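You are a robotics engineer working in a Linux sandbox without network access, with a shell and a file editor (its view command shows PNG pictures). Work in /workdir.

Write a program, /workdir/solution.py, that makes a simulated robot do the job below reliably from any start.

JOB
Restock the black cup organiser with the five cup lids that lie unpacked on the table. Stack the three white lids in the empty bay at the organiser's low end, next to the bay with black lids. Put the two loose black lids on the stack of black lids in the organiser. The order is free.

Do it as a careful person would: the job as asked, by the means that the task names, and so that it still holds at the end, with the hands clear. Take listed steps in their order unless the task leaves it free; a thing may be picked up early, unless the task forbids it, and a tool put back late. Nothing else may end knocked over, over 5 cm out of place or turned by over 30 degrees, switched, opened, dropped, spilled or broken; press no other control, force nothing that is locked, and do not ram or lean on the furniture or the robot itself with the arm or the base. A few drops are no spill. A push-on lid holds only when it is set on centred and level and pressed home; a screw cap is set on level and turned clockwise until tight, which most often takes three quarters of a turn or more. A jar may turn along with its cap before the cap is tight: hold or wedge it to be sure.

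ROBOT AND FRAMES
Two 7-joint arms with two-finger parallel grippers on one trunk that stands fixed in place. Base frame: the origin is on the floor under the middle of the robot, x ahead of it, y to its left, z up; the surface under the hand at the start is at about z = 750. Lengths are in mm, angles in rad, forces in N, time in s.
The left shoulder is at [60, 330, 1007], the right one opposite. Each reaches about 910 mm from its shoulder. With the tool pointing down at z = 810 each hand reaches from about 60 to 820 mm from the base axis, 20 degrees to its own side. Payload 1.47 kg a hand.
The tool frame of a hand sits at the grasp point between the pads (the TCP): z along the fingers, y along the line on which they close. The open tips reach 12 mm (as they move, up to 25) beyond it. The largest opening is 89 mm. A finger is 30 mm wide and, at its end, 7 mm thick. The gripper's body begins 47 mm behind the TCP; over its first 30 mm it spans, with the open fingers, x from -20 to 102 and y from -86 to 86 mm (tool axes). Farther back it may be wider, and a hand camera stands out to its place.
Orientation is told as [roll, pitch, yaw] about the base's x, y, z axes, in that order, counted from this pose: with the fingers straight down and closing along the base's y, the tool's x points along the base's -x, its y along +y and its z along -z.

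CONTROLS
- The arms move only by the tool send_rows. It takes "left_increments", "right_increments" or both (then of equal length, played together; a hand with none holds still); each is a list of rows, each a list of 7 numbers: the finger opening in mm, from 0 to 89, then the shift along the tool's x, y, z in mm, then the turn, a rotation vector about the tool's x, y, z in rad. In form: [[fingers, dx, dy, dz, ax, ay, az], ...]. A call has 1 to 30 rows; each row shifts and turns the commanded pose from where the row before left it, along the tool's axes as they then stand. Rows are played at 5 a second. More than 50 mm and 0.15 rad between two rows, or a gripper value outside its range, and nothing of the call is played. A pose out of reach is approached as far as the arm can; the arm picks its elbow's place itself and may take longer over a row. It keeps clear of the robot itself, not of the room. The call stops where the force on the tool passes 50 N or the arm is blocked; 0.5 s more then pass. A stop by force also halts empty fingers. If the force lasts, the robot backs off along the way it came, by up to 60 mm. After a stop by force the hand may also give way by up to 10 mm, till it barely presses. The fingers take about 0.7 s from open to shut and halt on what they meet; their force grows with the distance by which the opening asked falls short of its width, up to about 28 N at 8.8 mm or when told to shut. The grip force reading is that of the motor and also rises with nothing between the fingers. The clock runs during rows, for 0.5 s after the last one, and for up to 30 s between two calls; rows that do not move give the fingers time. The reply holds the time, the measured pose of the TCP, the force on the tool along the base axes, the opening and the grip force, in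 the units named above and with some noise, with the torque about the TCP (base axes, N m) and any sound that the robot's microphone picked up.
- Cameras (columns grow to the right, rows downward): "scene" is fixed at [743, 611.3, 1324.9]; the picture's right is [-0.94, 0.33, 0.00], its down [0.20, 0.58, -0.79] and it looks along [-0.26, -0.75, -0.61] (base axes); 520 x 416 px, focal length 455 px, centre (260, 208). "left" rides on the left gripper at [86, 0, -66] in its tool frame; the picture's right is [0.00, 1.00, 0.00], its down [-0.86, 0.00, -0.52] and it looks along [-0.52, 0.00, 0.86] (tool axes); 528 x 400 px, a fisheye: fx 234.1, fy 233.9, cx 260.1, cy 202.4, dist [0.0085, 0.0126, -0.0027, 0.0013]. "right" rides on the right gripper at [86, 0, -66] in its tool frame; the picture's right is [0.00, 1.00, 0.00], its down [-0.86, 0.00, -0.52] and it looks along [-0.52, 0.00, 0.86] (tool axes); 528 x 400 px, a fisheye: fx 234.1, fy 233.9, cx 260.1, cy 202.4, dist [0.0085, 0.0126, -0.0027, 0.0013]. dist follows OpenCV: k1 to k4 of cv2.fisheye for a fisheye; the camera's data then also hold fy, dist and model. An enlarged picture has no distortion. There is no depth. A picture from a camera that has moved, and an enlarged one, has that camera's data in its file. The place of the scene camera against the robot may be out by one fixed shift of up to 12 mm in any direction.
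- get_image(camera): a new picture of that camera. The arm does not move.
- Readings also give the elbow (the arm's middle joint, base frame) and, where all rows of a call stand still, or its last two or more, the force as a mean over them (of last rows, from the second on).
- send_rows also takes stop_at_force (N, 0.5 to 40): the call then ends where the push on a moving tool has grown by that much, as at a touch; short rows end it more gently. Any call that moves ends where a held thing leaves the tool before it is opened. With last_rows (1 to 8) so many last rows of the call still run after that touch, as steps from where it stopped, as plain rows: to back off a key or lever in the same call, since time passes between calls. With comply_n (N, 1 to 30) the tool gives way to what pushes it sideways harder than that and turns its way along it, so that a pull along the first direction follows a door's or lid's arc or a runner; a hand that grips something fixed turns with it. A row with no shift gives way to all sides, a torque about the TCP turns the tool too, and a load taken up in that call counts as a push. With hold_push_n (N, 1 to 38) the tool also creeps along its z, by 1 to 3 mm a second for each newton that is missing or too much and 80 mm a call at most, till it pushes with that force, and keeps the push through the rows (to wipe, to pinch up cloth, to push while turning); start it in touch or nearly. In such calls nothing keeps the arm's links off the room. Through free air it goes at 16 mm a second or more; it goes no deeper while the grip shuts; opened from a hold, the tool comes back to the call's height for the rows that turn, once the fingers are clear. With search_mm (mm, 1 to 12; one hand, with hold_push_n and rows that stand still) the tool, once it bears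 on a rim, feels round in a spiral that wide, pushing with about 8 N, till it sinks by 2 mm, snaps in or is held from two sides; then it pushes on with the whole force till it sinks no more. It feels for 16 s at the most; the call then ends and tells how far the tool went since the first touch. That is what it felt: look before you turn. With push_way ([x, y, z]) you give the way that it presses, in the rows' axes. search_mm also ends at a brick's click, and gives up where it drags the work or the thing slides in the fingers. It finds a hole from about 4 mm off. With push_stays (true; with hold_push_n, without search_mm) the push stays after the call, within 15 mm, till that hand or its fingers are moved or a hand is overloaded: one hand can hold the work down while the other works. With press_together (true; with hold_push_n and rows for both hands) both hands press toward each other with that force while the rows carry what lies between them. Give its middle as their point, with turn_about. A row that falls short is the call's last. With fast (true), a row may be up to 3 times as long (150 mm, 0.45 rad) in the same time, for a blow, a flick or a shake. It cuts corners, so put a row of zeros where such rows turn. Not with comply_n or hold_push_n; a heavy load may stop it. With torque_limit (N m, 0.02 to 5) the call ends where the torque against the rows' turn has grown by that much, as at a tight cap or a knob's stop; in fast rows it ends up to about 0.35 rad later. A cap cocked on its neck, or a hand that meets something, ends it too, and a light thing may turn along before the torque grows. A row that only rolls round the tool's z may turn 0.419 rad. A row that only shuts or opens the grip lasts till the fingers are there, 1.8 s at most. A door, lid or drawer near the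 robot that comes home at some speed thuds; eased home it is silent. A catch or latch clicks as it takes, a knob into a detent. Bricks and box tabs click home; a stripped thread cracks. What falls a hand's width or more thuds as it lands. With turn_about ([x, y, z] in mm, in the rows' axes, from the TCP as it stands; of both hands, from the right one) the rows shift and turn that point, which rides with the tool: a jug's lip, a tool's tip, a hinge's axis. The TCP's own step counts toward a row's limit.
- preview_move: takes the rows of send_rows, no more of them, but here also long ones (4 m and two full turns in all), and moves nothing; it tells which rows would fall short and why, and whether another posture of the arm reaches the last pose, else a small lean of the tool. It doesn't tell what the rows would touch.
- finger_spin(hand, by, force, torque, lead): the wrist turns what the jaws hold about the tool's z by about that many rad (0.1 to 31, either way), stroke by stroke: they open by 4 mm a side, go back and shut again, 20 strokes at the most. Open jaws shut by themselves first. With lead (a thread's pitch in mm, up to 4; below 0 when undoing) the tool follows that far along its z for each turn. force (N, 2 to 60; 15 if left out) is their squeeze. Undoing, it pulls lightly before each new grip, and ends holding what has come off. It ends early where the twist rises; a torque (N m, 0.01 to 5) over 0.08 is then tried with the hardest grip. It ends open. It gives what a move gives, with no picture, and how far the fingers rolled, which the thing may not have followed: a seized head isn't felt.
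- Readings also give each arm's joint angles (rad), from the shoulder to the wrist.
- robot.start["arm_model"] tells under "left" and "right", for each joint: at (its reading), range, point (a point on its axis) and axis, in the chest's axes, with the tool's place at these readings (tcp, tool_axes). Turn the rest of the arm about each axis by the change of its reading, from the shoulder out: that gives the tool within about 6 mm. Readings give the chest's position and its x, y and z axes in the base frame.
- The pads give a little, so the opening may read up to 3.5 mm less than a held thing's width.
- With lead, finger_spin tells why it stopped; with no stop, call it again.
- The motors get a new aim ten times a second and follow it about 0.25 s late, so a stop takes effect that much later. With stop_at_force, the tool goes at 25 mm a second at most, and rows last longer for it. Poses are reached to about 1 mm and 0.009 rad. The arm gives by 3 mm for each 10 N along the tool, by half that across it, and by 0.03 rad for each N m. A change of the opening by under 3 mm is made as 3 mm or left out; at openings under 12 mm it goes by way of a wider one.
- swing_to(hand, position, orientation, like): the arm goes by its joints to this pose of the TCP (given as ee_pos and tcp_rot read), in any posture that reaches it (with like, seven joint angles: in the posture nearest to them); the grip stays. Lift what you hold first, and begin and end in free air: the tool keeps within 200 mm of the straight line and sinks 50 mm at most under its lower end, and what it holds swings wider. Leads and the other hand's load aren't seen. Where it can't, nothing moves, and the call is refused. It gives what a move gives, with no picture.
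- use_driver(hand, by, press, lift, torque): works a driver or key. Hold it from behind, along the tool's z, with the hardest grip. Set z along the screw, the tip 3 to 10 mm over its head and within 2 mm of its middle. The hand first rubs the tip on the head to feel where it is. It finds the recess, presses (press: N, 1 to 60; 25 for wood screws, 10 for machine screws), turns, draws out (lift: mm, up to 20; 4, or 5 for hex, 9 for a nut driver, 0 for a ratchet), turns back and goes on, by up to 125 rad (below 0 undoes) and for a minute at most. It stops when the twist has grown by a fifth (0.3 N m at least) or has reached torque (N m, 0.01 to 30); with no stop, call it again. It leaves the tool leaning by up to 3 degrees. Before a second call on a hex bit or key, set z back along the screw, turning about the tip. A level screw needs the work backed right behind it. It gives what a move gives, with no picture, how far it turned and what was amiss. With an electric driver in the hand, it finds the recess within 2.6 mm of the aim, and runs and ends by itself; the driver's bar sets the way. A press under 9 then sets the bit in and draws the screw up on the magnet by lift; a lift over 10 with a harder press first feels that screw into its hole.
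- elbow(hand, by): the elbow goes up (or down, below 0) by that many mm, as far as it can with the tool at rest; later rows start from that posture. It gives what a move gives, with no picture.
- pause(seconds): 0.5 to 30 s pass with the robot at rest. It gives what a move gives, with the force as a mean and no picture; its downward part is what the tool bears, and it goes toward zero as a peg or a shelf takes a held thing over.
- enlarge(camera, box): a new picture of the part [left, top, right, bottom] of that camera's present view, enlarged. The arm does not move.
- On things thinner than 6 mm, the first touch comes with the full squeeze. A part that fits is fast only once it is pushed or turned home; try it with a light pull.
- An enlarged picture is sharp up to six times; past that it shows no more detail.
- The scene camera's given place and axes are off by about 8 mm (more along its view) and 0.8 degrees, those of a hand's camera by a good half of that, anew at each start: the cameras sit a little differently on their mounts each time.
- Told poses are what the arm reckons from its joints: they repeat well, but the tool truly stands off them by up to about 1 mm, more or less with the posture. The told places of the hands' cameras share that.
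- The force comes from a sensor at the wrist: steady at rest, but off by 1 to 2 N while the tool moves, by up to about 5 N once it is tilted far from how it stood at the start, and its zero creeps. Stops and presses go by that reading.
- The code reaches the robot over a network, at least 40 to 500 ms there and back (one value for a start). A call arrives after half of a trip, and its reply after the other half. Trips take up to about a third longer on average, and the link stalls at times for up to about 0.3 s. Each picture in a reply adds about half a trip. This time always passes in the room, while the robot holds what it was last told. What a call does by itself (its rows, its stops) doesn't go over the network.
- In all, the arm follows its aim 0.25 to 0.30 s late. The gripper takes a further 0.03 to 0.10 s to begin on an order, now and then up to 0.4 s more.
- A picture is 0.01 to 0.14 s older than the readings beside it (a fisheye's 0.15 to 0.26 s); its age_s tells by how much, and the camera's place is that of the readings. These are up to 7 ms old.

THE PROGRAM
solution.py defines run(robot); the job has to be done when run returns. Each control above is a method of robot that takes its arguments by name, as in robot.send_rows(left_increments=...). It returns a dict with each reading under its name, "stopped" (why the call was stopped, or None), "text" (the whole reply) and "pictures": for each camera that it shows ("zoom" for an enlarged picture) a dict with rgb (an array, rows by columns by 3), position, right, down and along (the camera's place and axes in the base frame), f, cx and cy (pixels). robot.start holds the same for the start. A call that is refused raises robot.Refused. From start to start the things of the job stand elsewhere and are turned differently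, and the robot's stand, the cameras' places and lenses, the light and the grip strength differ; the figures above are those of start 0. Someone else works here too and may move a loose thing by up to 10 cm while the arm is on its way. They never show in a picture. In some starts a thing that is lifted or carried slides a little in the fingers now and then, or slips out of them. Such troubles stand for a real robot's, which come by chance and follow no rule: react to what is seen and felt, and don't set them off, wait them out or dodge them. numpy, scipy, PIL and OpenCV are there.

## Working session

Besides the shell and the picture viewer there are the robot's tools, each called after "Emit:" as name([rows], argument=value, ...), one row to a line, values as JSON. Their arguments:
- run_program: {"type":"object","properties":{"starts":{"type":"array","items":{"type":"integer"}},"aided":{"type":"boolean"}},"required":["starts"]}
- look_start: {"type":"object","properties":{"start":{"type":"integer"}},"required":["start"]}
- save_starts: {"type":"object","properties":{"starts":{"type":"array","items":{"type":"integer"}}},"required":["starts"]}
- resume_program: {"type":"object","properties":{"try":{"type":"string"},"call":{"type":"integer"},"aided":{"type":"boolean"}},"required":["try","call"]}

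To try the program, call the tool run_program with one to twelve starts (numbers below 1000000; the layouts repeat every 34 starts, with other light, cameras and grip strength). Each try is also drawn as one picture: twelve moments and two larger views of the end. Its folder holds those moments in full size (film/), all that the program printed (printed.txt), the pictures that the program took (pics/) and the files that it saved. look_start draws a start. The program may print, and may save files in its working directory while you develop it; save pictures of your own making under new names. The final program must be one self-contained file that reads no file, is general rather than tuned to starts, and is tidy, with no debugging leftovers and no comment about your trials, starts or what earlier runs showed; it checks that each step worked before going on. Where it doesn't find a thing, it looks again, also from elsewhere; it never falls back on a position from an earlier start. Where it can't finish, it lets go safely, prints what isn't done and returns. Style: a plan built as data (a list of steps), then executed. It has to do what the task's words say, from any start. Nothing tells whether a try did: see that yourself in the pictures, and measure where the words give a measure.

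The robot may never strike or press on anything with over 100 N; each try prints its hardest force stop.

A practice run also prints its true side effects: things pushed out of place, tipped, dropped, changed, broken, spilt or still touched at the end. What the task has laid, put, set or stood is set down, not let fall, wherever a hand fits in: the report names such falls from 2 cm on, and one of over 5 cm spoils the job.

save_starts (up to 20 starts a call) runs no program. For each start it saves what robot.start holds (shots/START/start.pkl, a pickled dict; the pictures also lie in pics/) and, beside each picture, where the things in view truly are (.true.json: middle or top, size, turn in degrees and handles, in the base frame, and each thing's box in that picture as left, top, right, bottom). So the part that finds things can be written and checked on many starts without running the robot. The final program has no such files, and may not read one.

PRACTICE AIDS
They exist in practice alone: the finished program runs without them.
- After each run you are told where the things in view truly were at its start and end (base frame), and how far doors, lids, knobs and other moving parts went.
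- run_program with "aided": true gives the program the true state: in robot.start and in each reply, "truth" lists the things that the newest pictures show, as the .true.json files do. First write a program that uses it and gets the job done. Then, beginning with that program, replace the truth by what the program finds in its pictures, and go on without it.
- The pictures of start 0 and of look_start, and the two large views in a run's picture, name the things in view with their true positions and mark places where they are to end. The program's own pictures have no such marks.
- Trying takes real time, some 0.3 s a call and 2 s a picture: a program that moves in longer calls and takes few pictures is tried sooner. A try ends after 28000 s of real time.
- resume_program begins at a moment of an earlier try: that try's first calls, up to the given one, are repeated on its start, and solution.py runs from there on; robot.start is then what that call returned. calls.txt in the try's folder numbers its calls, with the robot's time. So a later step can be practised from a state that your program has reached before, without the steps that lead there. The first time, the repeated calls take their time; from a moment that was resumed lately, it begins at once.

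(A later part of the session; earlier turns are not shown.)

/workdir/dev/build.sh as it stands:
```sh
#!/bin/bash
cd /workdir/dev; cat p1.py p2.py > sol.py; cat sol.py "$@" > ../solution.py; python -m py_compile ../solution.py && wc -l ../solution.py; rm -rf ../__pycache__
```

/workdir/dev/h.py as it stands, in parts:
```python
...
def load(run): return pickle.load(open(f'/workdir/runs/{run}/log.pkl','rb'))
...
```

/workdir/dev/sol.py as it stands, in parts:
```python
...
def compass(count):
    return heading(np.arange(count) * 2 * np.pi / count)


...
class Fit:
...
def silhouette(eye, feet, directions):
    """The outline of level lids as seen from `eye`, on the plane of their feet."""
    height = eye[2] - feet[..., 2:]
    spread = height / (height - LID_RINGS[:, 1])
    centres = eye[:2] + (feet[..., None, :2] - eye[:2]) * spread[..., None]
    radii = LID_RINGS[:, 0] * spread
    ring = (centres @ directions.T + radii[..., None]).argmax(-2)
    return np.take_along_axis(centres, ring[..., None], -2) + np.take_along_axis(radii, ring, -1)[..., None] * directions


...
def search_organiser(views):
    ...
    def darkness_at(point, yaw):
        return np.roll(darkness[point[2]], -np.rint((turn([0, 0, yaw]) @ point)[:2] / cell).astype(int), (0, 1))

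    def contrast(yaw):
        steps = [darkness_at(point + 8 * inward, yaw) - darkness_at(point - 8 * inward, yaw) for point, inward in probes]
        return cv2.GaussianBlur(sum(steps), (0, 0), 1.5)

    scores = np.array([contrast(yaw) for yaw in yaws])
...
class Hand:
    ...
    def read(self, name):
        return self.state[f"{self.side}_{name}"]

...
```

View /workdir/runs/031_start66/film.png

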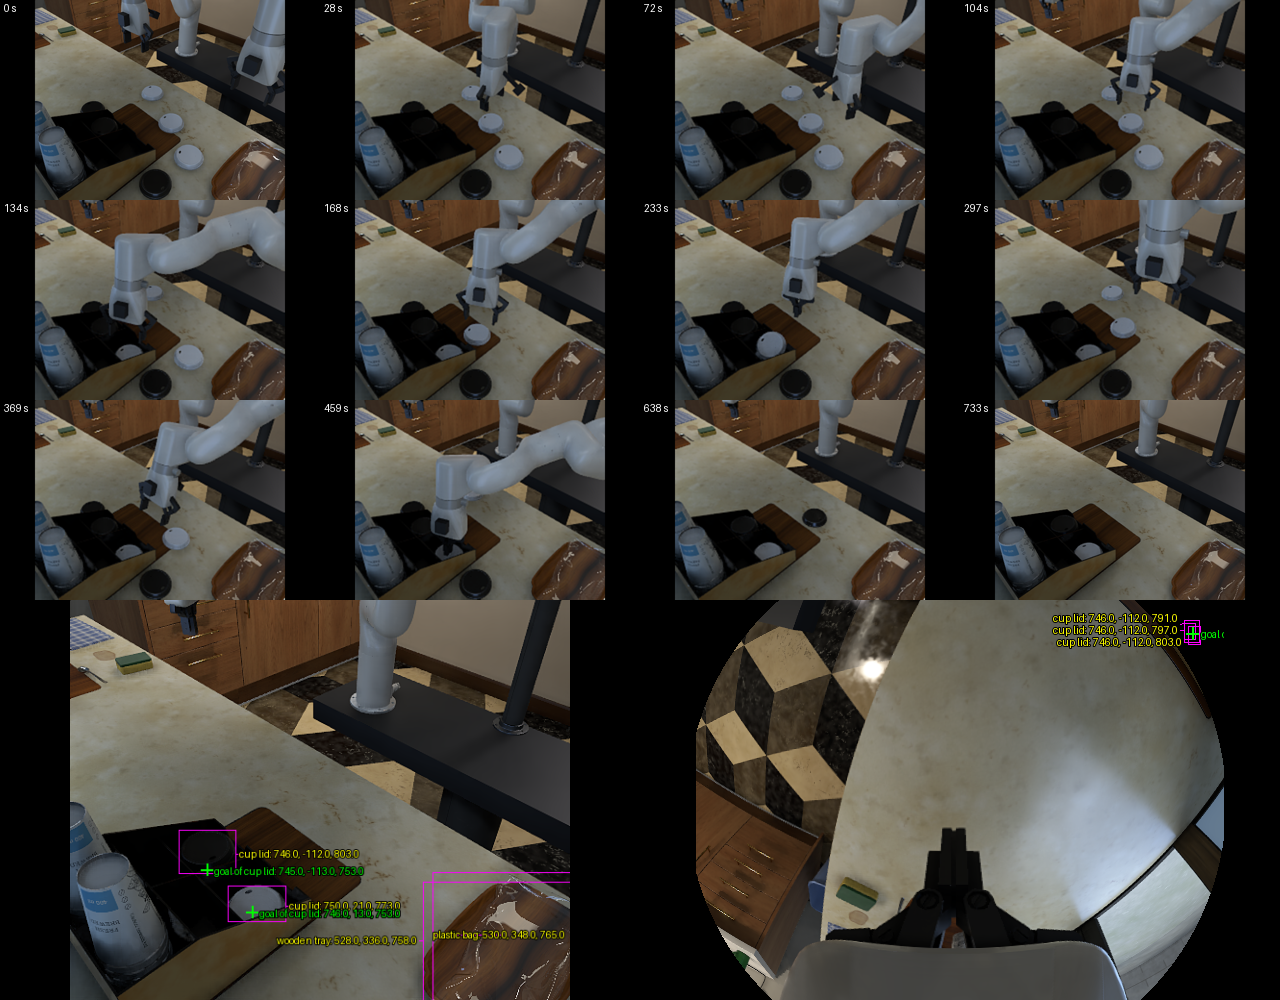

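```bash
cd /workdir/dev; python - <<'E'
p=open('p1.py').read()
p=p.replace('''    ring = (centres @ directions.T + radii[..., None]).argmax(-2)
    return np.take_along_axis(centres, ring[..., None], -2) + np.take_along_axis(radii, ring, -1)[..., None] * directions
''','''    ring = (centres @ directions.T + radii[..., None]).argmax(-2)[..., None]
    return np.take_along_axis(centres, ring, -2) + np.take_along_axis(radii[..., None], ring, -2) * directions
''')
p=p.replace('''        steps = [darkness_at(point + 8 * inward, yaw) - darkness_at(point - 8 * inward, yaw) for point, inward in probes]
''','''        steps = [darkness_at(point + 8 * inward, yaw) - darkness_at(point - 8 * inward, yaw)
                 for point, inward in probes]
''')
open('p1.py','w').write(p)
E
cp sol.py sol_prev.py; ./build.sh; awk 'length>120{print FILENAME": "FNR": "length}' ../solution.py; python - <<'E'
import sol,sol_prev,numpy as np,ast,re
eye=np.array([10,20,900.]); f=np.random.rand(4,5,3)*100+[0,0,700]
print(np.abs(sol.silhouette(eye,f,sol.compass(32))-sol_prev.silhouette(eye,f,sol.compass(32))).max(), np.abs(sol.silhouette(eye,np.zeros(3),sol.AROUND)-sol_prev.silhouette(eye,np.zeros(3),sol.AROUND)).max())
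src=open('sol.py').read(); t=ast.parse(src)
names=[n.name for n in ast.walk(t) if isinstance(n,(ast.FunctionDef,ast.ClassDef))]+[x.id for n in t.body if isinstance(n,ast.Assign) for tg in n.targets for x in ast.walk(tg) if isinstance(x,ast.Name)]
print('unused',[n for n in names if len(re.findall(r'\b'+n+r'\b',src))<2])
E
md5sum ../solution.py
```

```text
1092 ../solution.py
0.0 0.0
unused []
8c6f702c67915592167c654b7eea64b4  ../solution.py
```

Emit:
run_program(starts=[100,101,102,103,104,105,106,107,108,109,110,111], aided=false)

```text
start 100: the program ran to its end; ended at 953 s after 550 calls; force stops 0; side effects: bag lid black tipped; cup was pushed out of place; cup was pushed out of place; organiser was pushed out of place; cup was pushed out of place; cup was pushed out of place; picture: runs/032_start100/film.png
truly, at the start (base frame, mm): cup lid middle [608.0, 152.0, 758.0], turned 27.0 degrees; front left organiser bay top [746.0, 13.0, 753.0], turned -90.0 degrees; cup lid middle [538.0, 8.0, 758.0], turned 7.0 degrees; cup lid middle [466.0, -170.0, 758.0], turned -23.0 degrees; cup lid middle [707.0, -254.0, 758.0], turned -10.0 degrees; cup lid middle [749.0, 146.0, 758.0], turned 179.0 degrees; cup lid middle [746.0, -113.0, 785.0], turned 30.0 degrees; cup lid middle [746.0, -113.0, 791.0], turned 120.0 degrees; wooden tray middle [528.0, 336.0, 758.0], turned -90.0 degrees; plastic bag middle [530.0, 348.0, 765.0]
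truly, at the end (base frame, mm): cup lid middle [809.0, 1.0, 767.0], turned 41.0 degrees; front left organiser bay top [811.0, -7.0, 753.0], turned -79.0 degrees; cup lid middle [809.0, 1.0, 773.0], turned -8.0 degrees; cup lid middle [789.0, -206.0, 791.0], turned -72.0 degrees; front right organiser bay top [834.0, -131.0, 753.0], turned -79.0 degrees; cup lid middle [506.0, -2.0, 758.0], turned -171.0 degrees; cup lid middle [839.0, -124.0, 773.0], turned -136.0 degrees; cup lid middle [839.0, -124.0, 779.0], turned -46.0 degrees; cup lid middle [839.0, -124.0, 785.0], turned 47.0 degrees; cup lid middle [839.0, -124.0, 791.0], turned 137.0 degrees; plastic bag middle [530.0, 348.0, 765.0]; wooden tray middle [528.0, 336.0, 758.0], turned -90.0 degrees
stack the black lids: the right arm was stopped: stopped in row 4 (right hand): the held thing left the tool; the commanded pose is now the measured one
stack the black lids: the black stack had to be moved off the wall
stack the black lids: the black stack had to be moved off the wall
stack the black lids: the right arm was stopped: stopped in row 5 (right hand): the held thing left the tool; the commanded pose is now the measured one
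stack the black lids: the right arm was stopped: stopped in row 4 (right hand): the held thing left the tool; the commanded pose is now the measured one
stack the black lids: the lid met something on its way down
stack the black lids: the organiser was not where it had been
stack the black lids: the black stack had to be moved off the wall
stack the black lids: the lid met something on its way down
stack the black lids: the right arm was stopped: stopped in row 6 (right hand): the held thing left the tool; the commanded pose is now the measured one
stack the black lids: the organiser was not where it had been
stack the black lids: the black lids' bay is out of reach
stack the black lids: the black lids' bay is out of reach
stack the black lids: the black lids' bay is out of reach
stack the black lids: the black lids' bay is out of reach
stack the black lids: the black lids' bay is out of reach
stack the black lids: the black lids' bay is out of reach
stack the black lids: the black lids' bay is out of reach
stack the black lids: the black lids' bay is out of reach
stack the black lids: the black lids' bay is out of reach
stack the black lids: the black lids' bay is out of reach
stack the black lids: the black lids' bay is out of reach
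stack the black lids: the black lids' bay is out of reach
stack the black lids: the black lids' bay is out of reach
stack the black lids: the black lids' bay is out of reach
check the white stack again: the white lids' bay is out of reach
check the white stack again: the white lids' bay is out of reach
check the white stack again: the white lids' bay is out of reach
check the white stack again: the white lids' bay is out of reach
Not done: stack the black lids; check the white stack again

start 101: the program ran to its end; ended at 750 s after 501 calls; force stops 0; side effects: none; picture: runs/032_start101/film.png
truly, at the start (base frame, mm): cup lid middle [540.0, 199.0, 758.0], turned 179.0 degrees; front left organiser bay top [696.0, 63.0, 753.0], turned -90.0 degrees; cup lid middle [489.0, 42.0, 758.0], turned -58.0 degrees; cup lid middle [361.0, -100.0, 758.0], turned 8.0 degrees; cup lid middle [512.0, -293.0, 758.0], turned -105.0 degrees; cup lid middle [723.0, 234.0, 758.0], turned 100.0 degrees; cup lid middle [696.0, -63.0, 785.0], turned 30.0 degrees; cup lid middle [696.0, -63.0, 791.0], turned 120.0 degrees; plastic bag middle [480.0, 398.0, 765.0]; wooden tray middle [478.0, 386.0, 758.0], turned -90.0 degrees; paper cup middle [876.0, -63.0, 923.0], turned 112.0 degrees; paper cup middle [876.0, -63.0, 907.0], turned 157.0 degrees; paper cup middle [876.0, -63.0, 892.0], turned -158.0 degrees; paper cup middle [876.0, -63.0, 876.0], turned -113.0 degrees; cup organiser middle [785.0, 8.0, 818.0], turned -90.0 degrees
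truly, at the end (base frame, mm): cup lid middle [700.0, 72.0, 767.0], turned 168.0 degrees; front left organiser bay top [696.0, 63.0, 753.0], turned -90.0 degrees; cup lid middle [700.0, 71.0, 773.0], turned 13.0 degrees; cup lid middle [698.0, -63.0, 797.0], turned -102.0 degrees; front right organiser bay top [695.0, -63.0, 753.0], turned -90.0 degrees; cup lid middle [699.0, -63.0, 803.0], turned 78.0 degrees; cup lid middle [698.0, -63.0, 761.0], turned 31.0 degrees; cup lid middle [698.0, -63.0, 767.0], turned 121.0 degrees; cup lid middle [698.0, -63.0, 773.0], turned -149.0 degrees; cup lid middle [698.0, -63.0, 779.0], turned -59.0 degrees; cup lid middle [698.0, -63.0, 785.0], turned 31.0 degrees; cup lid middle [698.0, -63.0, 791.0], turned 121.0 degrees; plastic bag middle [480.0, 398.0, 765.0]; wooden tray middle [478.0, 386.0, 758.0], turned -90.0 degrees
stack the white lids: the left arm was stopped: stopped in row 4 (left hand): the held thing left the tool; the commanded pose is now the measured one
stack the white lids: the left arm was stopped: stopped in row 5 (left hand): the held thing left the tool; the commanded pose is now the measured one
stack the white lids: the left arm was stopped: stopped in row 3 (left hand): the held thing left the tool; the commanded pose is now the measured one
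stack the black lids: the right arm was stopped: stopped in row 7 (right hand): the held thing left the tool; the commanded pose is now the measured one
stack the black lids: the left arm was stopped: stopped in row 6 (left hand): the held thing left the tool; the commanded pose is now the measured one
stack the black lids: the right arm was stopped: stopped in row 4 (right hand): the held thing left the tool; the commanded pose is now the measured one
stack the black lids: the right arm was stopped: stopped in row 5 (right hand): the held thing left the tool; the commanded pose is now the measured one
All five lids are stacked.

start 102: the program ran to its end; ended at 547 s after 305 calls; force stops 0; side effects: none; picture: runs/032_start102/film.png
truly, at the start (base frame, mm): cup lid middle [596.0, 163.0, 758.0], turned 48.0 degrees; front left organiser bay top [746.0, 13.0, 753.0], turned -90.0 degrees; cup lid middle [475.0, -3.0, 758.0], turned -137.0 degrees; cup lid middle [509.0, -183.0, 758.0], turned 70.0 degrees; cup lid middle [542.0, -333.0, 758.0], turned 96.0 degrees; front right organiser bay top [745.0, -113.0, 753.0], turned -90.0 degrees; cup lid middle [787.0, 195.0, 758.0], turned -80.0 degrees; cup lid middle [746.0, -113.0, 785.0], turned 30.0 degrees; cup lid middle [746.0, -113.0, 791.0], turned 120.0 degrees; plastic bag middle [530.0, 348.0, 765.0]; wooden tray middle [528.0, 336.0, 758.0], turned -90.0 degrees
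truly, at the end (base frame, mm): cup lid middle [749.0, 20.0, 767.0], turned 46.0 degrees; front left organiser bay top [746.0, 13.0, 753.0], turned -90.0 degrees; cup lid middle [749.0, 20.0, 761.0], turned -134.0 degrees; cup lid middle [749.0, 21.0, 773.0], turned 68.0 degrees; cup lid middle [749.0, -113.0, 797.0], turned 98.0 degrees; front right organiser bay top [745.0, -113.0, 753.0], turned -90.0 degrees; cup lid middle [748.0, -113.0, 804.0], turned -95.0 degrees; cup lid middle [749.0, -113.0, 761.0], turned 30.0 degrees; cup lid middle [749.0, -113.0, 767.0], turned 120.0 degrees; cup lid middle [749.0, -113.0, 773.0], turned -150.0 degrees; cup lid middle [749.0, -113.0, 779.0], turned -60.0 degrees; cup lid middle [749.0, -113.0, 785.0], turned 30.0 degrees; cup lid middle [749.0, -113.0, 791.0], turned 120.0 degrees; plastic bag middle [530.0, 348.0, 765.0]; wooden tray middle [528.0, 336.0, 758.0], turned -90.0 degrees
stack the white lids: the white lid has moved
stack the white lids: the white lid is not where it was
All five lids are stacked.

start 103: the program ran to its end; ended at 584 s after 319 calls; force stops 0; side effects: none; picture: runs/032_start103/film.png
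truly, at the start (base frame, mm): cup lid middle [535.0, 224.0, 758.0], turned -104.0 degrees; front left organiser bay top [696.0, 113.0, 753.0], turned -90.0 degrees; cup lid middle [478.0, 78.0, 758.0], turned -119.0 degrees; cup lid middle [390.0, -128.0, 758.0], turned 168.0 degrees; cup lid middle [517.0, -261.0, 758.0], turned 152.0 degrees; front right organiser bay top [695.0, -13.0, 753.0], turned -90.0 degrees; cup lid middle [680.0, 280.0, 758.0], turned -90.0 degrees; cup lid middle [696.0, -13.0, 785.0], turned 30.0 degrees; cup lid middle [696.0, -13.0, 791.0], turned 120.0 degrees; wooden tray middle [478.0, 436.0, 758.0], turned -90.0 degrees; plastic bag middle [480.0, 448.0, 765.0]; paper cup middle [876.0, -13.0, 923.0], turned 112.0 degrees; paper cup middle [876.0, -13.0, 907.0], turned 157.0 degrees; paper cup middle [876.0, -13.0, 892.0], turned -158.0 degrees; cup organiser middle [785.0, 58.0, 818.0], turned -90.0 degrees
truly, at the end (base frame, mm): cup lid middle [698.0, 119.0, 768.0], turned -103.0 degrees; front left organiser bay top [696.0, 113.0, 753.0], turned -90.0 degrees; cup lid middle [698.0, 119.0, 774.0], turned 167.0 degrees; cup lid middle [697.0, -12.0, 798.0], turned 153.0 degrees; front right organiser bay top [695.0, -13.0, 753.0], turned -90.0 degrees; cup lid middle [697.0, -12.0, 804.0], turned -94.0 degrees; cup lid middle [697.0, -12.0, 761.0], turned 30.0 degrees; cup lid middle [697.0, -12.0, 767.0], turned 120.0 degrees; cup lid middle [697.0, -12.0, 773.0], turned -150.0 degrees; cup lid middle [697.0, -12.0, 779.0], turned -60.0 degrees; cup lid middle [697.0, -12.0, 785.0], turned 30.0 degrees; cup lid middle [697.0, -12.0, 791.0], turned 120.0 degrees; plastic bag middle [480.0, 448.0, 765.0]; wooden tray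 middle [478.0, 436.0, 758.0], turned -90.0 degrees; sponge middle [385.0, -870.0, 766.0]
stack the white lids: the left arm was stopped: stopped in row 4 (left hand): the held thing left the tool; the commanded pose is now the measured one
stack the black lids: the left arm was stopped: stopped in row 5 (left hand): the held thing left the tool; the commanded pose is now the measured one
All five lids are stacked.

start 104: the program ran to its end; ended at 472 s after 309 calls; force stops 0; side effects: none; picture: runs/032_start104/film.png
truly, at the start (base frame, mm): cup lid middle [516.0, 266.0, 758.0], turned 71.0 degrees; front left organiser bay top [646.0, 113.0, 753.0], turned -90.0 degrees; cup lid middle [420.0, 100.0, 758.0], turned -90.0 degrees; cup lid middle [465.0, -62.0, 758.0], turned -102.0 degrees; cup lid middle [536.0, -203.0, 758.0], turned -75.0 degrees; front right organiser bay top [645.0, -13.0, 753.0], turned -90.0 degrees; cup lid middle [666.0, 365.0, 758.0], turned -98.0 degrees; cup lid middle [646.0, -13.0, 785.0], turned 30.0 degrees; cup lid middle [646.0, -13.0, 791.0], turned 120.0 degrees; plastic bag middle [430.0, 448.0, 765.0]; wooden tray middle [428.0, 436.0, 758.0], turned -90.0 degrees; paper cup middle [826.0, -13.0, 923.0], turned 112.0 degrees; paper cup middle [826.0, -13.0, 907.0], turned 157.0 degrees; paper cup middle [826.0, -13.0, 892.0], turned -158.0 degrees; paper cup middle [826.0, -13.0, 876.0], turned -113.0 degrees; paper cup middle [826.0, 92.0, 907.0], turned 67.0 degrees
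truly, at the end (base frame, mm): cup lid middle [646.0, 121.0, 767.0], turned 70.0 degrees; front left organiser bay top [646.0, 113.0, 753.0], turned -90.0 degrees; cup lid middle [646.0, 121.0, 773.0], turned -108.0 degrees; cup lid middle [646.0, -12.0, 797.0], turned -78.0 degrees; front right organiser bay top [645.0, -13.0, 753.0], turned -90.0 degrees; cup lid middle [646.0, -12.0, 803.0], turned -99.0 degrees; cup lid middle [646.0, -12.0, 761.0], turned 30.0 degrees; cup lid middle [646.0, -12.0, 767.0], turned 120.0 degrees; cup lid middle [646.0, -12.0, 773.0], turned -150.0 degrees; cup lid middle [646.0, -12.0, 779.0], turned -60.0 degrees; cup lid middle [646.0, -12.0, 785.0], turned 30.0 degrees; cup lid middle [646.0, -12.0, 791.0], turned 120.0 degrees; plastic bag middle [430.0, 448.0, 765.0]; wooden tray middle [428.0, 436.0, 758.0], turned -90.0 degrees; paper cup middle [690.0, -820.0, 815.0], turned -70.0 degrees
stack the white lids: the lid met something on its way down
stack the white lids: the white stack had to be moved off the wall
All five lids are stacked.

start 105: the program ran to its end; ended at 1070 s after 527 calls; force stops 0; side effects: none; picture: runs/032_start105/film.png
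truly, at the start (base frame, mm): cup lid middle [560.0, 221.0, 758.0], turned -107.0 degrees; front left organiser bay top [696.0, 63.0, 753.0], turned -90.0 degrees; cup lid middle [401.0, 49.0, 758.0], turned -76.0 degrees; cup lid middle [393.0, -139.0, 758.0], turned 126.0 degrees; cup lid middle [576.0, -305.0, 758.0], turned 173.0 degrees; cup lid middle [719.0, 232.0, 758.0], turned -177.0 degrees; cup lid middle [696.0, -63.0, 785.0], turned 30.0 degrees; cup lid middle [696.0, -63.0, 791.0], turned 120.0 degrees; plastic bag middle [480.0, 398.0, 765.0]; wooden tray middle [478.0, 386.0, 758.0], turned -90.0 degrees
truly, at the end (base frame, mm): front left organiser bay top [707.0, 77.0, 753.0], turned -93.0 degrees; cup lid middle [711.0, 82.0, 773.0], turned -49.0 degrees; cup lid middle [711.0, 81.0, 767.0], turned 134.0 degrees; cup lid middle [699.0, -49.0, 798.0], turned 175.0 degrees; front right organiser bay top [700.0, -49.0, 753.0], turned -93.0 degrees; cup lid middle [700.0, -49.0, 804.0], turned 175.0 degrees; cup lid middle [699.0, -49.0, 761.0], turned 26.0 degrees; cup lid middle [699.0, -49.0, 767.0], turned 116.0 degrees; cup lid middle [699.0, -49.0, 773.0], turned -154.0 degrees; cup lid middle [699.0, -49.0, 779.0], turned -64.0 degrees; cup lid middle [699.0, -49.0, 785.0], turned 26.0 degrees; cup lid middle [699.0, -49.0, 791.0], turned 116.0 degrees; plastic bag middle [480.0, 398.0, 765.0]; wooden tray middle [478.0, 386.0, 758.0], turned -90.0 degrees
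stack the white lids: the left arm was stopped: stopped in row 3 (left hand): the held thing left the tool; the commanded pose is now the measured one
stack the white lids: the left arm was stopped: stopped in row 3 (left hand): the held thing left the tool; the commanded pose is now the measured one
stack the white lids: the lid met something on its way down
stack the white lids: the organiser was not where it had been
stack the white lids: the left arm was stopped: stopped in row 4 (left hand): the held thing left the tool; the commanded pose is now the measured one
stack the black lids: the left arm was stopped: stopped in row 4 (left hand): the held thing left the tool; the commanded pose is now the measured one
All five lids are stacked.

start 106: the program ran to its end; ended at 454 s after 247 calls; force stops 0; side effects: none; picture: runs/032_start106/film.png
truly, at the start (base frame, mm): cup lid middle [445.0, 261.0, 758.0], turned 119.0 degrees; front left organiser bay top [646.0, 113.0, 753.0], turned -90.0 degrees; cup lid middle [340.0, 78.0, 758.0], turned -157.0 degrees; cup lid middle [372.0, -77.0, 758.0], turned 84.0 degrees; cup lid middle [584.0, -226.0, 758.0], turned -112.0 degrees; front right organiser bay top [645.0, -13.0, 753.0], turned -90.0 degrees; cup lid middle [607.0, 274.0, 758.0], turned 166.0 degrees; cup lid middle [646.0, -13.0, 779.0], turned -60.0 degrees; cup lid middle [646.0, -13.0, 785.0], turned 30.0 degrees; cup lid middle [646.0, -13.0, 791.0], turned 120.0 degrees; plastic bag middle [430.0, 448.0, 765.0]; wooden tray middle [428.0, 436.0, 758.0], turned -90.0 degrees; paper cup middle [826.0, -13.0, 923.0], turned 112.0 degrees; cup organiser middle [735.0, 58.0, 818.0], turned -90.0 degrees; paper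 cup middle [826.0, 92.0, 907.0], turned 67.0 degrees; paper cup middle [826.0, 92.0, 892.0], turned 112.0 degrees
truly, at the end (base frame, mm): front left organiser bay top [646.0, 113.0, 753.0], turned -90.0 degrees; cup lid middle [649.0, 122.0, 767.0], turned -152.0 degrees; cup lid middle [648.0, 122.0, 774.0], turned 81.0 degrees; cup lid middle [649.0, -13.0, 797.0], turned -109.0 degrees; front right organiser bay top [645.0, -13.0, 753.0], turned -90.0 degrees; cup lid middle [649.0, -13.0, 803.0], turned 161.0 degrees; cup lid middle [649.0, -13.0, 761.0], turned 30.0 degrees; cup lid middle [649.0, -13.0, 767.0], turned 120.0 degrees; cup lid middle [649.0, -13.0, 773.0], turned -150.0 degrees; cup lid middle [649.0, -13.0, 779.0], turned -60.0 degrees; cup lid middle [649.0, -13.0, 785.0], turned 30.0 degrees; cup lid middle [649.0, -13.0, 791.0], turned 120.0 degrees; plastic bag middle [430.0, 448.0, 765.0]; wooden tray middle [428.0, 436.0, 758.0], turned -90.0 degrees; paper cup middle [690.0, -820.0, 815.0], turned -70.0 degrees
All five lids are stacked.

start 107: the program ran to its end; ended at 638 s after 350 calls; force stops 0; side effects: none; picture: runs/032_start107/film.png
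truly, at the start (base frame, mm): cup lid middle [528.0, 217.0, 758.0], turned -178.0 degrees; front left organiser bay top [646.0, 63.0, 753.0], turned -90.0 degrees; cup lid middle [321.0, 114.0, 758.0], turned 148.0 degrees; cup lid middle [318.0, -75.0, 758.0], turned 87.0 degrees; cup lid middle [463.0, -205.0, 758.0], turned 125.0 degrees; front right organiser bay top [646.0, -63.0, 753.0], turned -90.0 degrees; cup lid middle [658.0, 294.0, 758.0], turned 23.0 degrees; cup lid middle [646.0, -63.0, 785.0], turned 30.0 degrees; cup lid middle [646.0, -63.0, 791.0], turned 120.0 degrees; plastic bag middle [430.0, 398.0, 765.0]; wooden tray middle [428.0, 386.0, 758.0], turned -89.0 degrees; paper cup middle [826.0, 42.0, 907.0], turned 68.0 degrees; paper cup middle [826.0, 42.0, 892.0], turned 112.0 degrees; paper cup middle [826.0, 42.0, 876.0], turned 157.0 degrees; paper cup middle [826.0, 42.0, 860.0], turned -157.0 degrees; cup organiser middle [735.0, 8.0, 818.0], turned -90.0 degrees
truly, at the end (base frame, mm): front left organiser bay top [646.0, 63.0, 753.0], turned -90.0 degrees; cup lid middle [649.0, 72.0, 768.0], turned 146.0 degrees; cup lid middle [649.0, 72.0, 774.0], turned 82.0 degrees; cup lid middle [647.0, -61.0, 797.0], turned 123.0 degrees; front right organiser bay top [646.0, -63.0, 753.0], turned -90.0 degrees; cup lid middle [647.0, -61.0, 803.0], turned 11.0 degrees; cup lid middle [647.0, -61.0, 761.0], turned 30.0 degrees; cup lid middle [647.0, -61.0, 767.0], turned 120.0 degrees; cup lid middle [647.0, -61.0, 773.0], turned -150.0 degrees; cup lid middle [647.0, -61.0, 779.0], turned -60.0 degrees; cup lid middle [647.0, -61.0, 785.0], turned 30.0 degrees; cup lid middle [647.0, -61.0, 791.0], turned 120.0 degrees; plastic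 bag middle [430.0, 398.0, 765.0]; wooden tray middle [428.0, 386.0, 758.0], turned -89.0 degrees
measure the right camera: the organiser was not where it had been
stack the white lids: the fingers closed on nothing
stack the white lids: the white lid is not where it was
stack the white lids: the left arm was stopped: stopped in row 4 (left hand): the held thing left the tool; the commanded pose is now the measured one
stack the black lids: the left arm was stopped: stopped in row 1 (left hand): the held thing left the tool; the commanded pose is now the measured one
All five lids are stacked.

start 108: the program ran to its end; ended at 506 s after 265 calls; force stops 0; side effects: none; picture: runs/032_start108/film.png
truly, at the start (base frame, mm): cup lid middle [487.0, 256.0, 758.0], turned -165.0 degrees; front left organiser bay top [696.0, 113.0, 753.0], turned -90.0 degrees; cup lid middle [420.0, 99.0, 758.0], turned -79.0 degrees; cup lid middle [426.0, -140.0, 758.0], turned -91.0 degrees; cup lid middle [577.0, -230.0, 758.0], turned 129.0 degrees; front right organiser bay top [695.0, -13.0, 753.0], turned -90.0 degrees; cup lid middle [695.0, 284.0, 758.0], turned -172.0 degrees; cup lid middle [696.0, -13.0, 785.0], turned 30.0 degrees; cup lid middle [696.0, -13.0, 791.0], turned 120.0 degrees; plastic bag middle [480.0, 448.0, 765.0]; wooden tray middle [478.0, 436.0, 758.0], turned -90.0 degrees; paper cup middle [876.0, 92.0, 907.0], turned 67.0 degrees; paper cup middle [876.0, 92.0, 892.0], turned 112.0 degrees; cup organiser middle [785.0, 58.0, 818.0], turned -90.0 degrees
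truly, at the end (base frame, mm): cup lid middle [699.0, 123.0, 767.0], turned -168.0 degrees; front left organiser bay top [696.0, 113.0, 753.0], turned -90.0 degrees; cup lid middle [699.0, 122.0, 774.0], turned -93.0 degrees; cup lid middle [697.0, -13.0, 798.0], turned 128.0 degrees; front right organiser bay top [695.0, -13.0, 753.0], turned -90.0 degrees; cup lid middle [697.0, -13.0, 804.0], turned 176.0 degrees; cup lid middle [697.0, -13.0, 761.0], turned 31.0 degrees; cup lid middle [697.0, -13.0, 767.0], turned 121.0 degrees; cup lid middle [697.0, -13.0, 773.0], turned -149.0 degrees; cup lid middle [697.0, -13.0, 779.0], turned -59.0 degrees; cup lid middle [697.0, -13.0, 785.0], turned 31.0 degrees; cup lid middle [697.0, -13.0, 791.0], turned 121.0 degrees; plastic bag middle [480.0, 448.0, 765.0]; wooden tray middle [478.0, 436.0, 758.0], turned -90.0 degrees; sponge middle [385.0, -870.0, 766.0]
All five lids are stacked.

start 109: the program ran to its end; ended at 498 s after 274 calls; force stops 0; side effects: none; picture: runs/032_start109/film.png
truly, at the start (base frame, mm): cup lid middle [549.0, 186.0, 758.0], turned -66.0 degrees; front left organiser bay top [696.0, 113.0, 753.0], turned -90.0 degrees; cup lid middle [388.0, 153.0, 758.0], turned 21.0 degrees; cup lid middle [397.0, -96.0, 758.0], turned 58.0 degrees; cup lid middle [585.0, -171.0, 758.0], turned 178.0 degrees; cup lid middle [680.0, 280.0, 758.0], turned -90.0 degrees; cup lid middle [696.0, -13.0, 785.0], turned 30.0 degrees; cup lid middle [696.0, -13.0, 791.0], turned 120.0 degrees; plastic bag middle [480.0, 448.0, 765.0]; wooden tray middle [478.0, 436.0, 758.0], turned -90.0 degrees
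truly, at the end (base frame, mm): front left organiser bay top [696.0, 113.0, 753.0], turned -90.0 degrees; cup lid middle [698.0, 121.0, 767.0], turned 21.0 degrees; cup lid middle [698.0, 121.0, 774.0], turned 61.0 degrees; cup lid middle [697.0, -10.0, 797.0], turned -178.0 degrees; front right organiser bay top [695.0, -13.0, 753.0], turned -90.0 degrees; cup lid middle [697.0, -10.0, 803.0], turned -88.0 degrees; cup lid middle [697.0, -10.0, 761.0], turned 29.0 degrees; cup lid middle [697.0, -10.0, 767.0], turned 119.0 degrees; cup lid middle [697.0, -10.0, 773.0], turned -151.0 degrees; cup lid middle [697.0, -10.0, 779.0], turned -61.0 degrees; cup lid middle [697.0, -10.0, 785.0], turned 29.0 degrees; cup lid middle [697.0, -10.0, 791.0], turned 119.0 degrees; plastic bag middle [480.0, 448.0, 765.0]; wooden tray middle [478.0, 436.0, 758.0], turned -90.0 degrees; sponge middle [385.0, -870.0, 766.0]
All five lids are stacked.

start 110: the program ran to its end; ended at 439 s after 274 calls; force stops 0; side effects: none; picture: runs/032_start110/film.png
truly, at the start (base frame, mm): cup lid middle [503.0, 206.0, 758.0], turned -29.0 degrees; front left organiser bay top [696.0, 63.0, 753.0], turned -90.0 degrees; cup lid middle [431.0, 51.0, 758.0], turned -80.0 degrees; cup lid middle [380.0, -79.0, 758.0], turned 13.0 degrees; cup lid middle [513.0, -134.0, 758.0], turned -12.0 degrees; front right organiser bay top [696.0, -63.0, 753.0], turned -90.0 degrees; cup lid middle [779.0, 204.0, 758.0], turned 172.0 degrees; cup lid middle [696.0, -63.0, 785.0], turned 30.0 degrees; cup lid middle [696.0, -63.0, 791.0], turned 120.0 degrees; plastic bag middle [480.0, 398.0, 765.0]; wooden tray middle [478.0, 386.0, 758.0], turned -89.0 degrees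; cup organiser middle [785.0, 8.0, 818.0], turned -90.0 degrees; paper cup middle [876.0, -63.0, 923.0], turned 112.0 degrees; paper cup middle [876.0, -63.0, 907.0], turned 157.0 degrees
truly, at the end (base frame, mm): cup lid middle [699.0, 71.0, 767.0], turned -35.0 degrees; front left organiser bay top [696.0, 63.0, 753.0], turned -90.0 degrees; cup lid middle [699.0, 71.0, 773.0], turned 10.0 degrees; cup lid middle [698.0, -63.0, 797.0], turned -15.0 degrees; front right organiser bay top [696.0, -63.0, 753.0], turned -90.0 degrees; cup lid middle [697.0, -63.0, 804.0], turned 158.0 degrees; cup lid middle [697.0, -63.0, 761.0], turned 30.0 degrees; cup lid middle [697.0, -63.0, 767.0], turned 120.0 degrees; cup lid middle [697.0, -63.0, 773.0], turned -150.0 degrees; cup lid middle [697.0, -63.0, 779.0], turned -60.0 degrees; cup lid middle [697.0, -63.0, 785.0], turned 30.0 degrees; cup lid middle [697.0, -63.0, 791.0], turned 120.0 degrees; plastic bag middle [480.0, 398.0, 765.0]; wooden tray middle [478.0, 386.0, 758.0], turned -89.0 degrees
All five lids are stacked.

start 111: the program ran to its end; ended at 473 s after 267 calls; force stops 0; side effects: bag lid white was dropped, not set down; picture: runs/032_start111/film.png
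truly, at the start (base frame, mm): cup lid middle [486.0, 141.0, 758.0], turned -115.0 degrees; front left organiser bay top [646.0, 13.0, 753.0], turned -90.0 degrees; cup lid middle [399.0, -15.0, 758.0], turned -8.0 degrees; cup lid middle [328.0, -198.0, 758.0], turned 147.0 degrees; cup lid middle [591.0, -260.0, 758.0], turned 156.0 degrees; cup lid middle [651.0, 156.0, 758.0], turned 167.0 degrees; cup lid middle [646.0, -113.0, 785.0], turned 30.0 degrees; cup lid middle [646.0, -113.0, 791.0], turned 120.0 degrees; plastic bag middle [430.0, 348.0, 765.0]; wooden tray middle [428.0, 336.0, 758.0], turned -90.0 degrees; paper cup middle [826.0, -113.0, 923.0], turned 112.0 degrees; paper cup middle [826.0, -113.0, 907.0], turned 157.0 degrees; paper cup middle [826.0, -113.0, 892.0], turned -158.0 degrees; paper cup middle [826.0, -113.0, 876.0], turned -113.0 degrees; cup organiser middle [735.0, -42.0, 818.0], turned -90.0 degrees; paper cup middle [826.0, -8.0, 907.0], turned 67.0 degrees
truly, at the end (base frame, mm): cup lid middle [651.0, 18.0, 767.0], turned -110.0 degrees; front left organiser bay top [646.0, 13.0, 753.0], turned -90.0 degrees; cup lid middle [650.0, 18.0, 774.0], turned 148.0 degrees; cup lid middle [648.0, -113.0, 797.0], turned 160.0 degrees; front right organiser bay top [645.0, -113.0, 753.0], turned -90.0 degrees; cup lid middle [648.0, -113.0, 803.0], turned 156.0 degrees; cup lid middle [648.0, -113.0, 761.0], turned 30.0 degrees; cup lid middle [648.0, -113.0, 767.0], turned 120.0 degrees; cup lid middle [648.0, -113.0, 773.0], turned -150.0 degrees; cup lid middle [648.0, -113.0, 779.0], turned -60.0 degrees; cup lid middle [648.0, -113.0, 785.0], turned 30.0 degrees; cup lid middle [648.0, -113.0, 791.0], turned 120.0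 degrees; plastic bag middle [430.0, 348.0, 765.0]; wooden tray middle [428.0, 336.0, 758.0], turned -90.0 degrees
stack the white lids: the left arm was stopped: stopped in row 4 (left hand): the held thing left the tool; the commanded pose is now the measured one
All five lids are stacked.
```

```bash
cd /workdir; md5sum solution.py; cp solution.py dev/sol_v1.py; ls runs/032_start100 runs/032_start100/film; ls runs/032_start100/pics | wc -l; head -5 runs/032_start100/calls.txt | cut -c1-300; wc -l runs/032_start100/calls.txt
```

```text
8c6f702c67915592167c654b7eea64b4  solution.py
runs/032_start100:
calls.txt
film
film.png
pics
printed.txt
solution.py

runs/032_start100/film:
00_0s.png
01_36s.png
02_86s.png
03_110s.png
04_159s.png
05_223s.png
06_312s.png
07_434s.png
08_612s.png
09_718s.png
10_846s.png
11_953s.png
262
1 1.1 s send_rows
2 4.3 s send_rows
3 5.5 s send_rows
4 8.4 s send_rows
5 10.9 s swing_to
550 runs/032_start100/calls.txt
```

View /workdir/runs/032_start100/film.png

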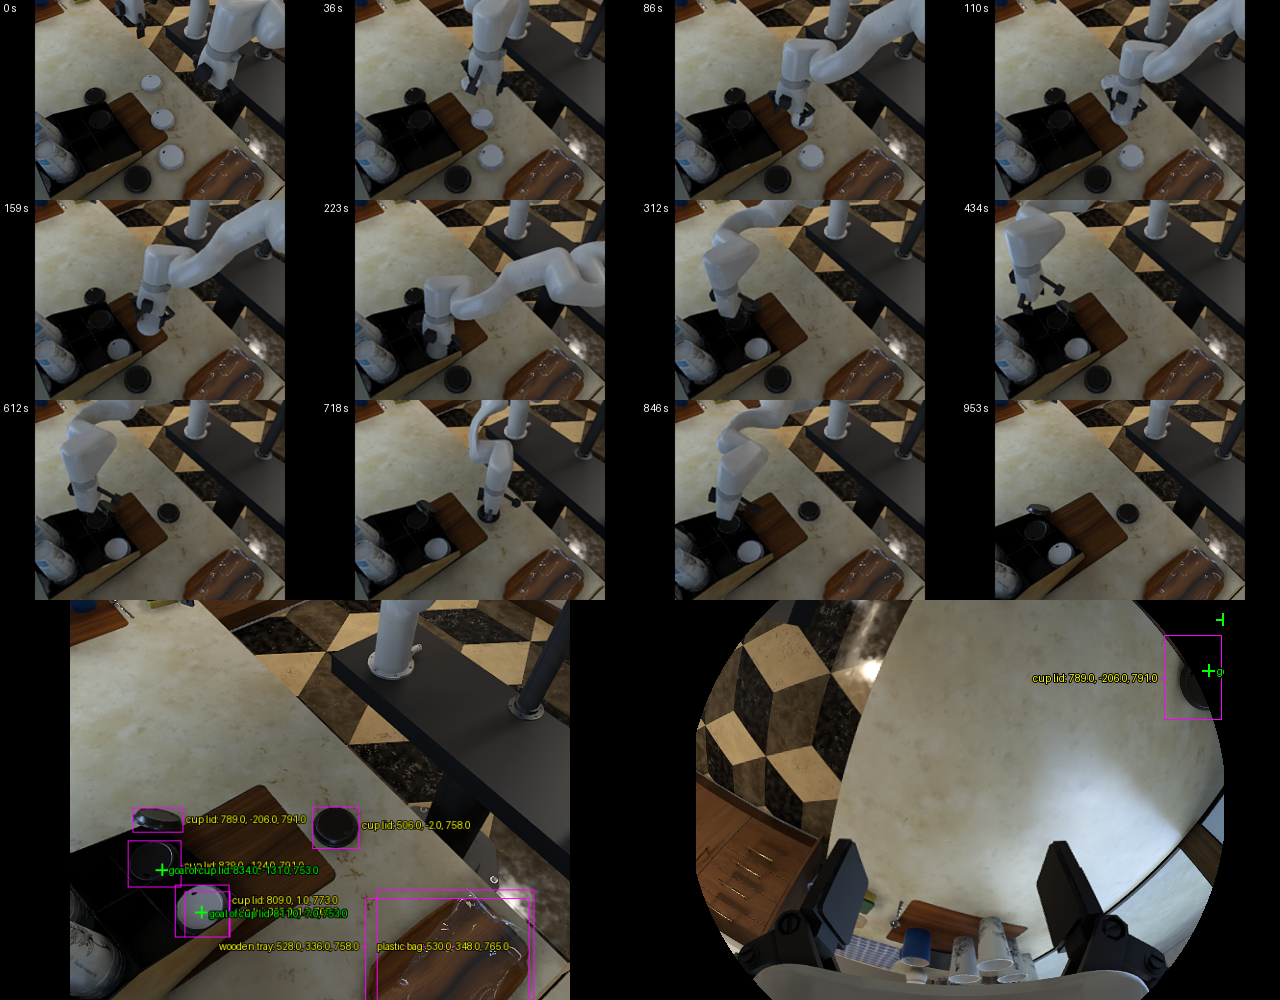

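```bash
cd /workdir/runs/032_start100; ls pics | head -4; cat pics/$(ls pics | grep json | sed -n 40p); python - <<'E'
import json,glob,numpy as np
calls=[l.split() for l in open('calls.txt')]
gi=[c for c in calls if c[3]=='get_image']
js=sorted(glob.glob('pics/*.json'))
print(len(gi),len(js))
for j in js[36:]:
    d=json.load(open(j)); print(j[5:-5],np.round(d['position']).astype(int).tolist(),end='; ')
print(); print([(c[0],c[1]) for c in gi[33:]])
E
```

```text
000_left.json
000_left.png
000_right.json
000_right.png
{"position": [714.2, -95.1, 964.1], "right": [0.6996, 0.7014, 0.1369], "down": [0.5023, -0.6188, 0.6039], "along": [0.5082, -0.3537, -0.7852], "f": 234.1, "cx": 260.1, "cy": 202.4, "fy": 233.9, "dist": [0.0085, 0.0126, -0.0027, 0.0013], "model": "fisheye", "age_s": 0.258}128 131
170_left [656, -26, 890]; 173_left [701, 4, 937]; 184_right [682, -50, 930]; 186_right [714, -95, 964]; 196_right [644, -190, 909]; 198_right [642, -189, 849]; 209_right [546, -48, 895]; 218_right [682, -50, 931]; 220_right [714, -95, 963]; 236_right [684, -50, 930]; 238_right [717, -97, 963]; 255_right [687, -54, 929]; 257_right [721, -97, 962]; 266_right [590, -227, 1080]; 268_right [332, -132, 1081]; 271_left [591, 226, 1078]; 273_left [334, 131, 1078]; 279_right [576, -54, 948]; 281_right [624, 6, 957]; 283_right [627, -112, 957]; 285_right [688, -54, 945]; 300_right [688, -52, 929]; 303_right [722, -97, 963]; 311_right [590, -228, 1079]; 313_right [333, -132, 1080]; 317_left [591, 226, 1078]; 319_left [333, 132, 1076]; 324_right [576, -54, 947]; 326_right [624, 7, 957]; 328_right [627, -114, 957]; 330_right [687, -53, 944]; 338_right [454, -36, 1080]; 340_right [451, -348, 1080]; 342_right [247, -253, 1078]; 344_right [661, -289, 1076]; 348_left [454, 34, 1078]; 350_left [452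, 348, 1078]; 352_left [248, 253, 1078]; 354_left [662, 288, 1075]; 360_left [761, 231, 913]; 363_left [760, 229, 852]; 388_right [428, 59, 903]; 390_right [426, 61, 842]; 403_right [687, -53, 930]; 405_right [720, -97, 962]; 414_right [590, -228, 1080]; 416_right [333, -131, 1079]; 419_left [591, 227, 1079]; 421_left [334, 130, 1077]; 427_right [575, -53, 947]; 429_right [625, 6, 957]; 431_right [626, -113, 957]; 433_right [687, -53, 944]; 440_right [453, -35, 1079]; 442_right [451, -348, 1080]; 445_right [248, -253, 1080]; 447_right [661, -289, 1077]; 450_left [454, 34, 1077]; 452_left [453, 349, 1078]; 454_left [249, 251, 1078]; 456_left [662, 288, 1072]; 460_right [434, 62, 906]; 462_right [433, 64, 846]; 469_right [550, -54, 892]; 484_right [689, -53, 930]; 486_right [720, -98, 962]; 490_right [590, -227, 1079]; 492_right [332, -132, 1079]; 497_right [707, -48, 906]; 499_right [747, -89, 930]; 514_right [705, -46, 907]; 516_right [745, -88, 930]; 525_right [590, -228, 1081]; 527_right [333, -131, 1080]; 530_left [591, 227, 1078]; 532_left [335, 130, 1077]; 537_right [590, -55, 915]; 539_right [637, 8, 925]; 541_right [644, -114, 925]; 543_right [706, -48, 916]; 551_right [454, -35, 1080]; 553_right [452, -348, 1079]; 555_right [248, -253, 1079]; 557_right [661, -290, 1076]; 560_left [453, 34, 1077]; 562_left [453, 349, 1078]; 564_left [249, 252, 1078]; 566_left [662, 289, 1074]; 573_right [437, -93, 895]; 575_right [436, -92, 836]; 581_right [595, -210, 883]; 593_right [707, -47, 908]; 595_right [745, -89, 930]; 599_right [590, -227, 1080]; 602_right [333, -131, 1080]; 
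[('142', '233.3'), ('144', '235.1'), ('154', '257.5'), ('156', '259.2'), ('165', '274.3'), ('167', '276.2'), ('177', '289.3'), ('185', '299.4'), ('187', '300.9'), ('202', '326.6'), ('204', '328.3'), ('219', '353.7'), ('221', '355.3'), ('229', '369.6'), ('231', '372.8'), ('234', '379.1'), ('236', '382.2'), ('241', '391.6'), ('243', '393.4'), ('245', '395.4'), ('247', '397.3'), ('261', '432.4'), ('263', '434.0'), ('271', '448.4'), ('273', '451.7'), ('276', '458.1'), ('278', '461.3'), ('283', '470.8'), ('285', '472.4'), ('287', '474.6'), ('289', '476.5'), ('296', '500.1'), ('298', '503.6'), ('300', '506.4'), ('302', '510.3'), ('305', '517.3'), ('307', '520.7'), ('309', '523.4'), ('311', '528.1'), ('317', '543.7'), ('319', '545.6'), ('343', '588.7'), ('345', '590.6'), ('358', '608.6'), ('360', '610.2'), ('368', '624.5'), ('370', '627.6'), ('373', '634.1'), ('375', '637.3'), ('380', '646.6'), ('382', '648.2'), ('384', '650.2'), ('386', '652.1'), ('393', '675.0'), ('395', '678.6'), ('397', '681.3'), ('399', '685.4'), ('402', '692.2'), ('404', '695.8'), ('406', '698.5'), ('408', '702.4'), ('412', '710.9'), ('414', '712.9'), ('420', '721.8'), ('435', '745.0'), ('437', '746.8'), ('441', '752.2'), ('443', '755.7'), ('447', '762.6'), ('449', '764.2'), ('464', '790.2'), ('466', '791.9'), ('474', '806.1'), ('476', '809.3'), ('479', '816.0'), ('481', '819.1'), ('486', '828.5'), ('488', '830.1'), ('490', '832.1'), ('492', '834.1'), ('499', '856.7'), ('501', '860.3'), ('503', '863.0'), ('505', '867.0'), ('508', '874.1'), ('510', '877.7'), ('512', '880.3'), ('514', '884.3'), ('520', '898.9'), ('522', '900.9'), ('528', '909.8'), ('540', '933.4'), ('542', '935.0'), ('546', '940.1'), ('548', '943.5')]
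```

```bash
cd /workdir/dev; cat > g.py <<'E'
import cv2,numpy as np,sys,glob,json
def sheet(run,nums,out,cols=3,gamma=.55,crop=(40,0,490,330)):
    ims=[]
    for n in nums:
        f=glob.glob(f'/workdir/runs/{run}/pics/{n:03d}_*.png')[0]
        im=cv2.imread(f)[crop[1]:crop[3],crop[0]:crop[2]].astype(np.float32)
        im=(255*np.clip(im/np.percentile(im,99),0,1)**gamma).astype(np.uint8)
        cv2.putText(im,str(n),(5,18),0,.6,(0,255,255),2); ims.append(im)
    while len(ims)%cols: ims.append(np.zeros_like(ims[0]))
    cv2.imwrite(out,np.vstack([np.hstack(ims[i:i+cols]) for i in range(0,len(ims),cols)]))
if __name__=='__main__': sheet(sys.argv[1],[int(x) for x in sys.argv[2:]],'/tmp/g.png')
E
python g.py 032_start100 209 218 220 255 266 268 279 281 283
```

```text
(no output)
```

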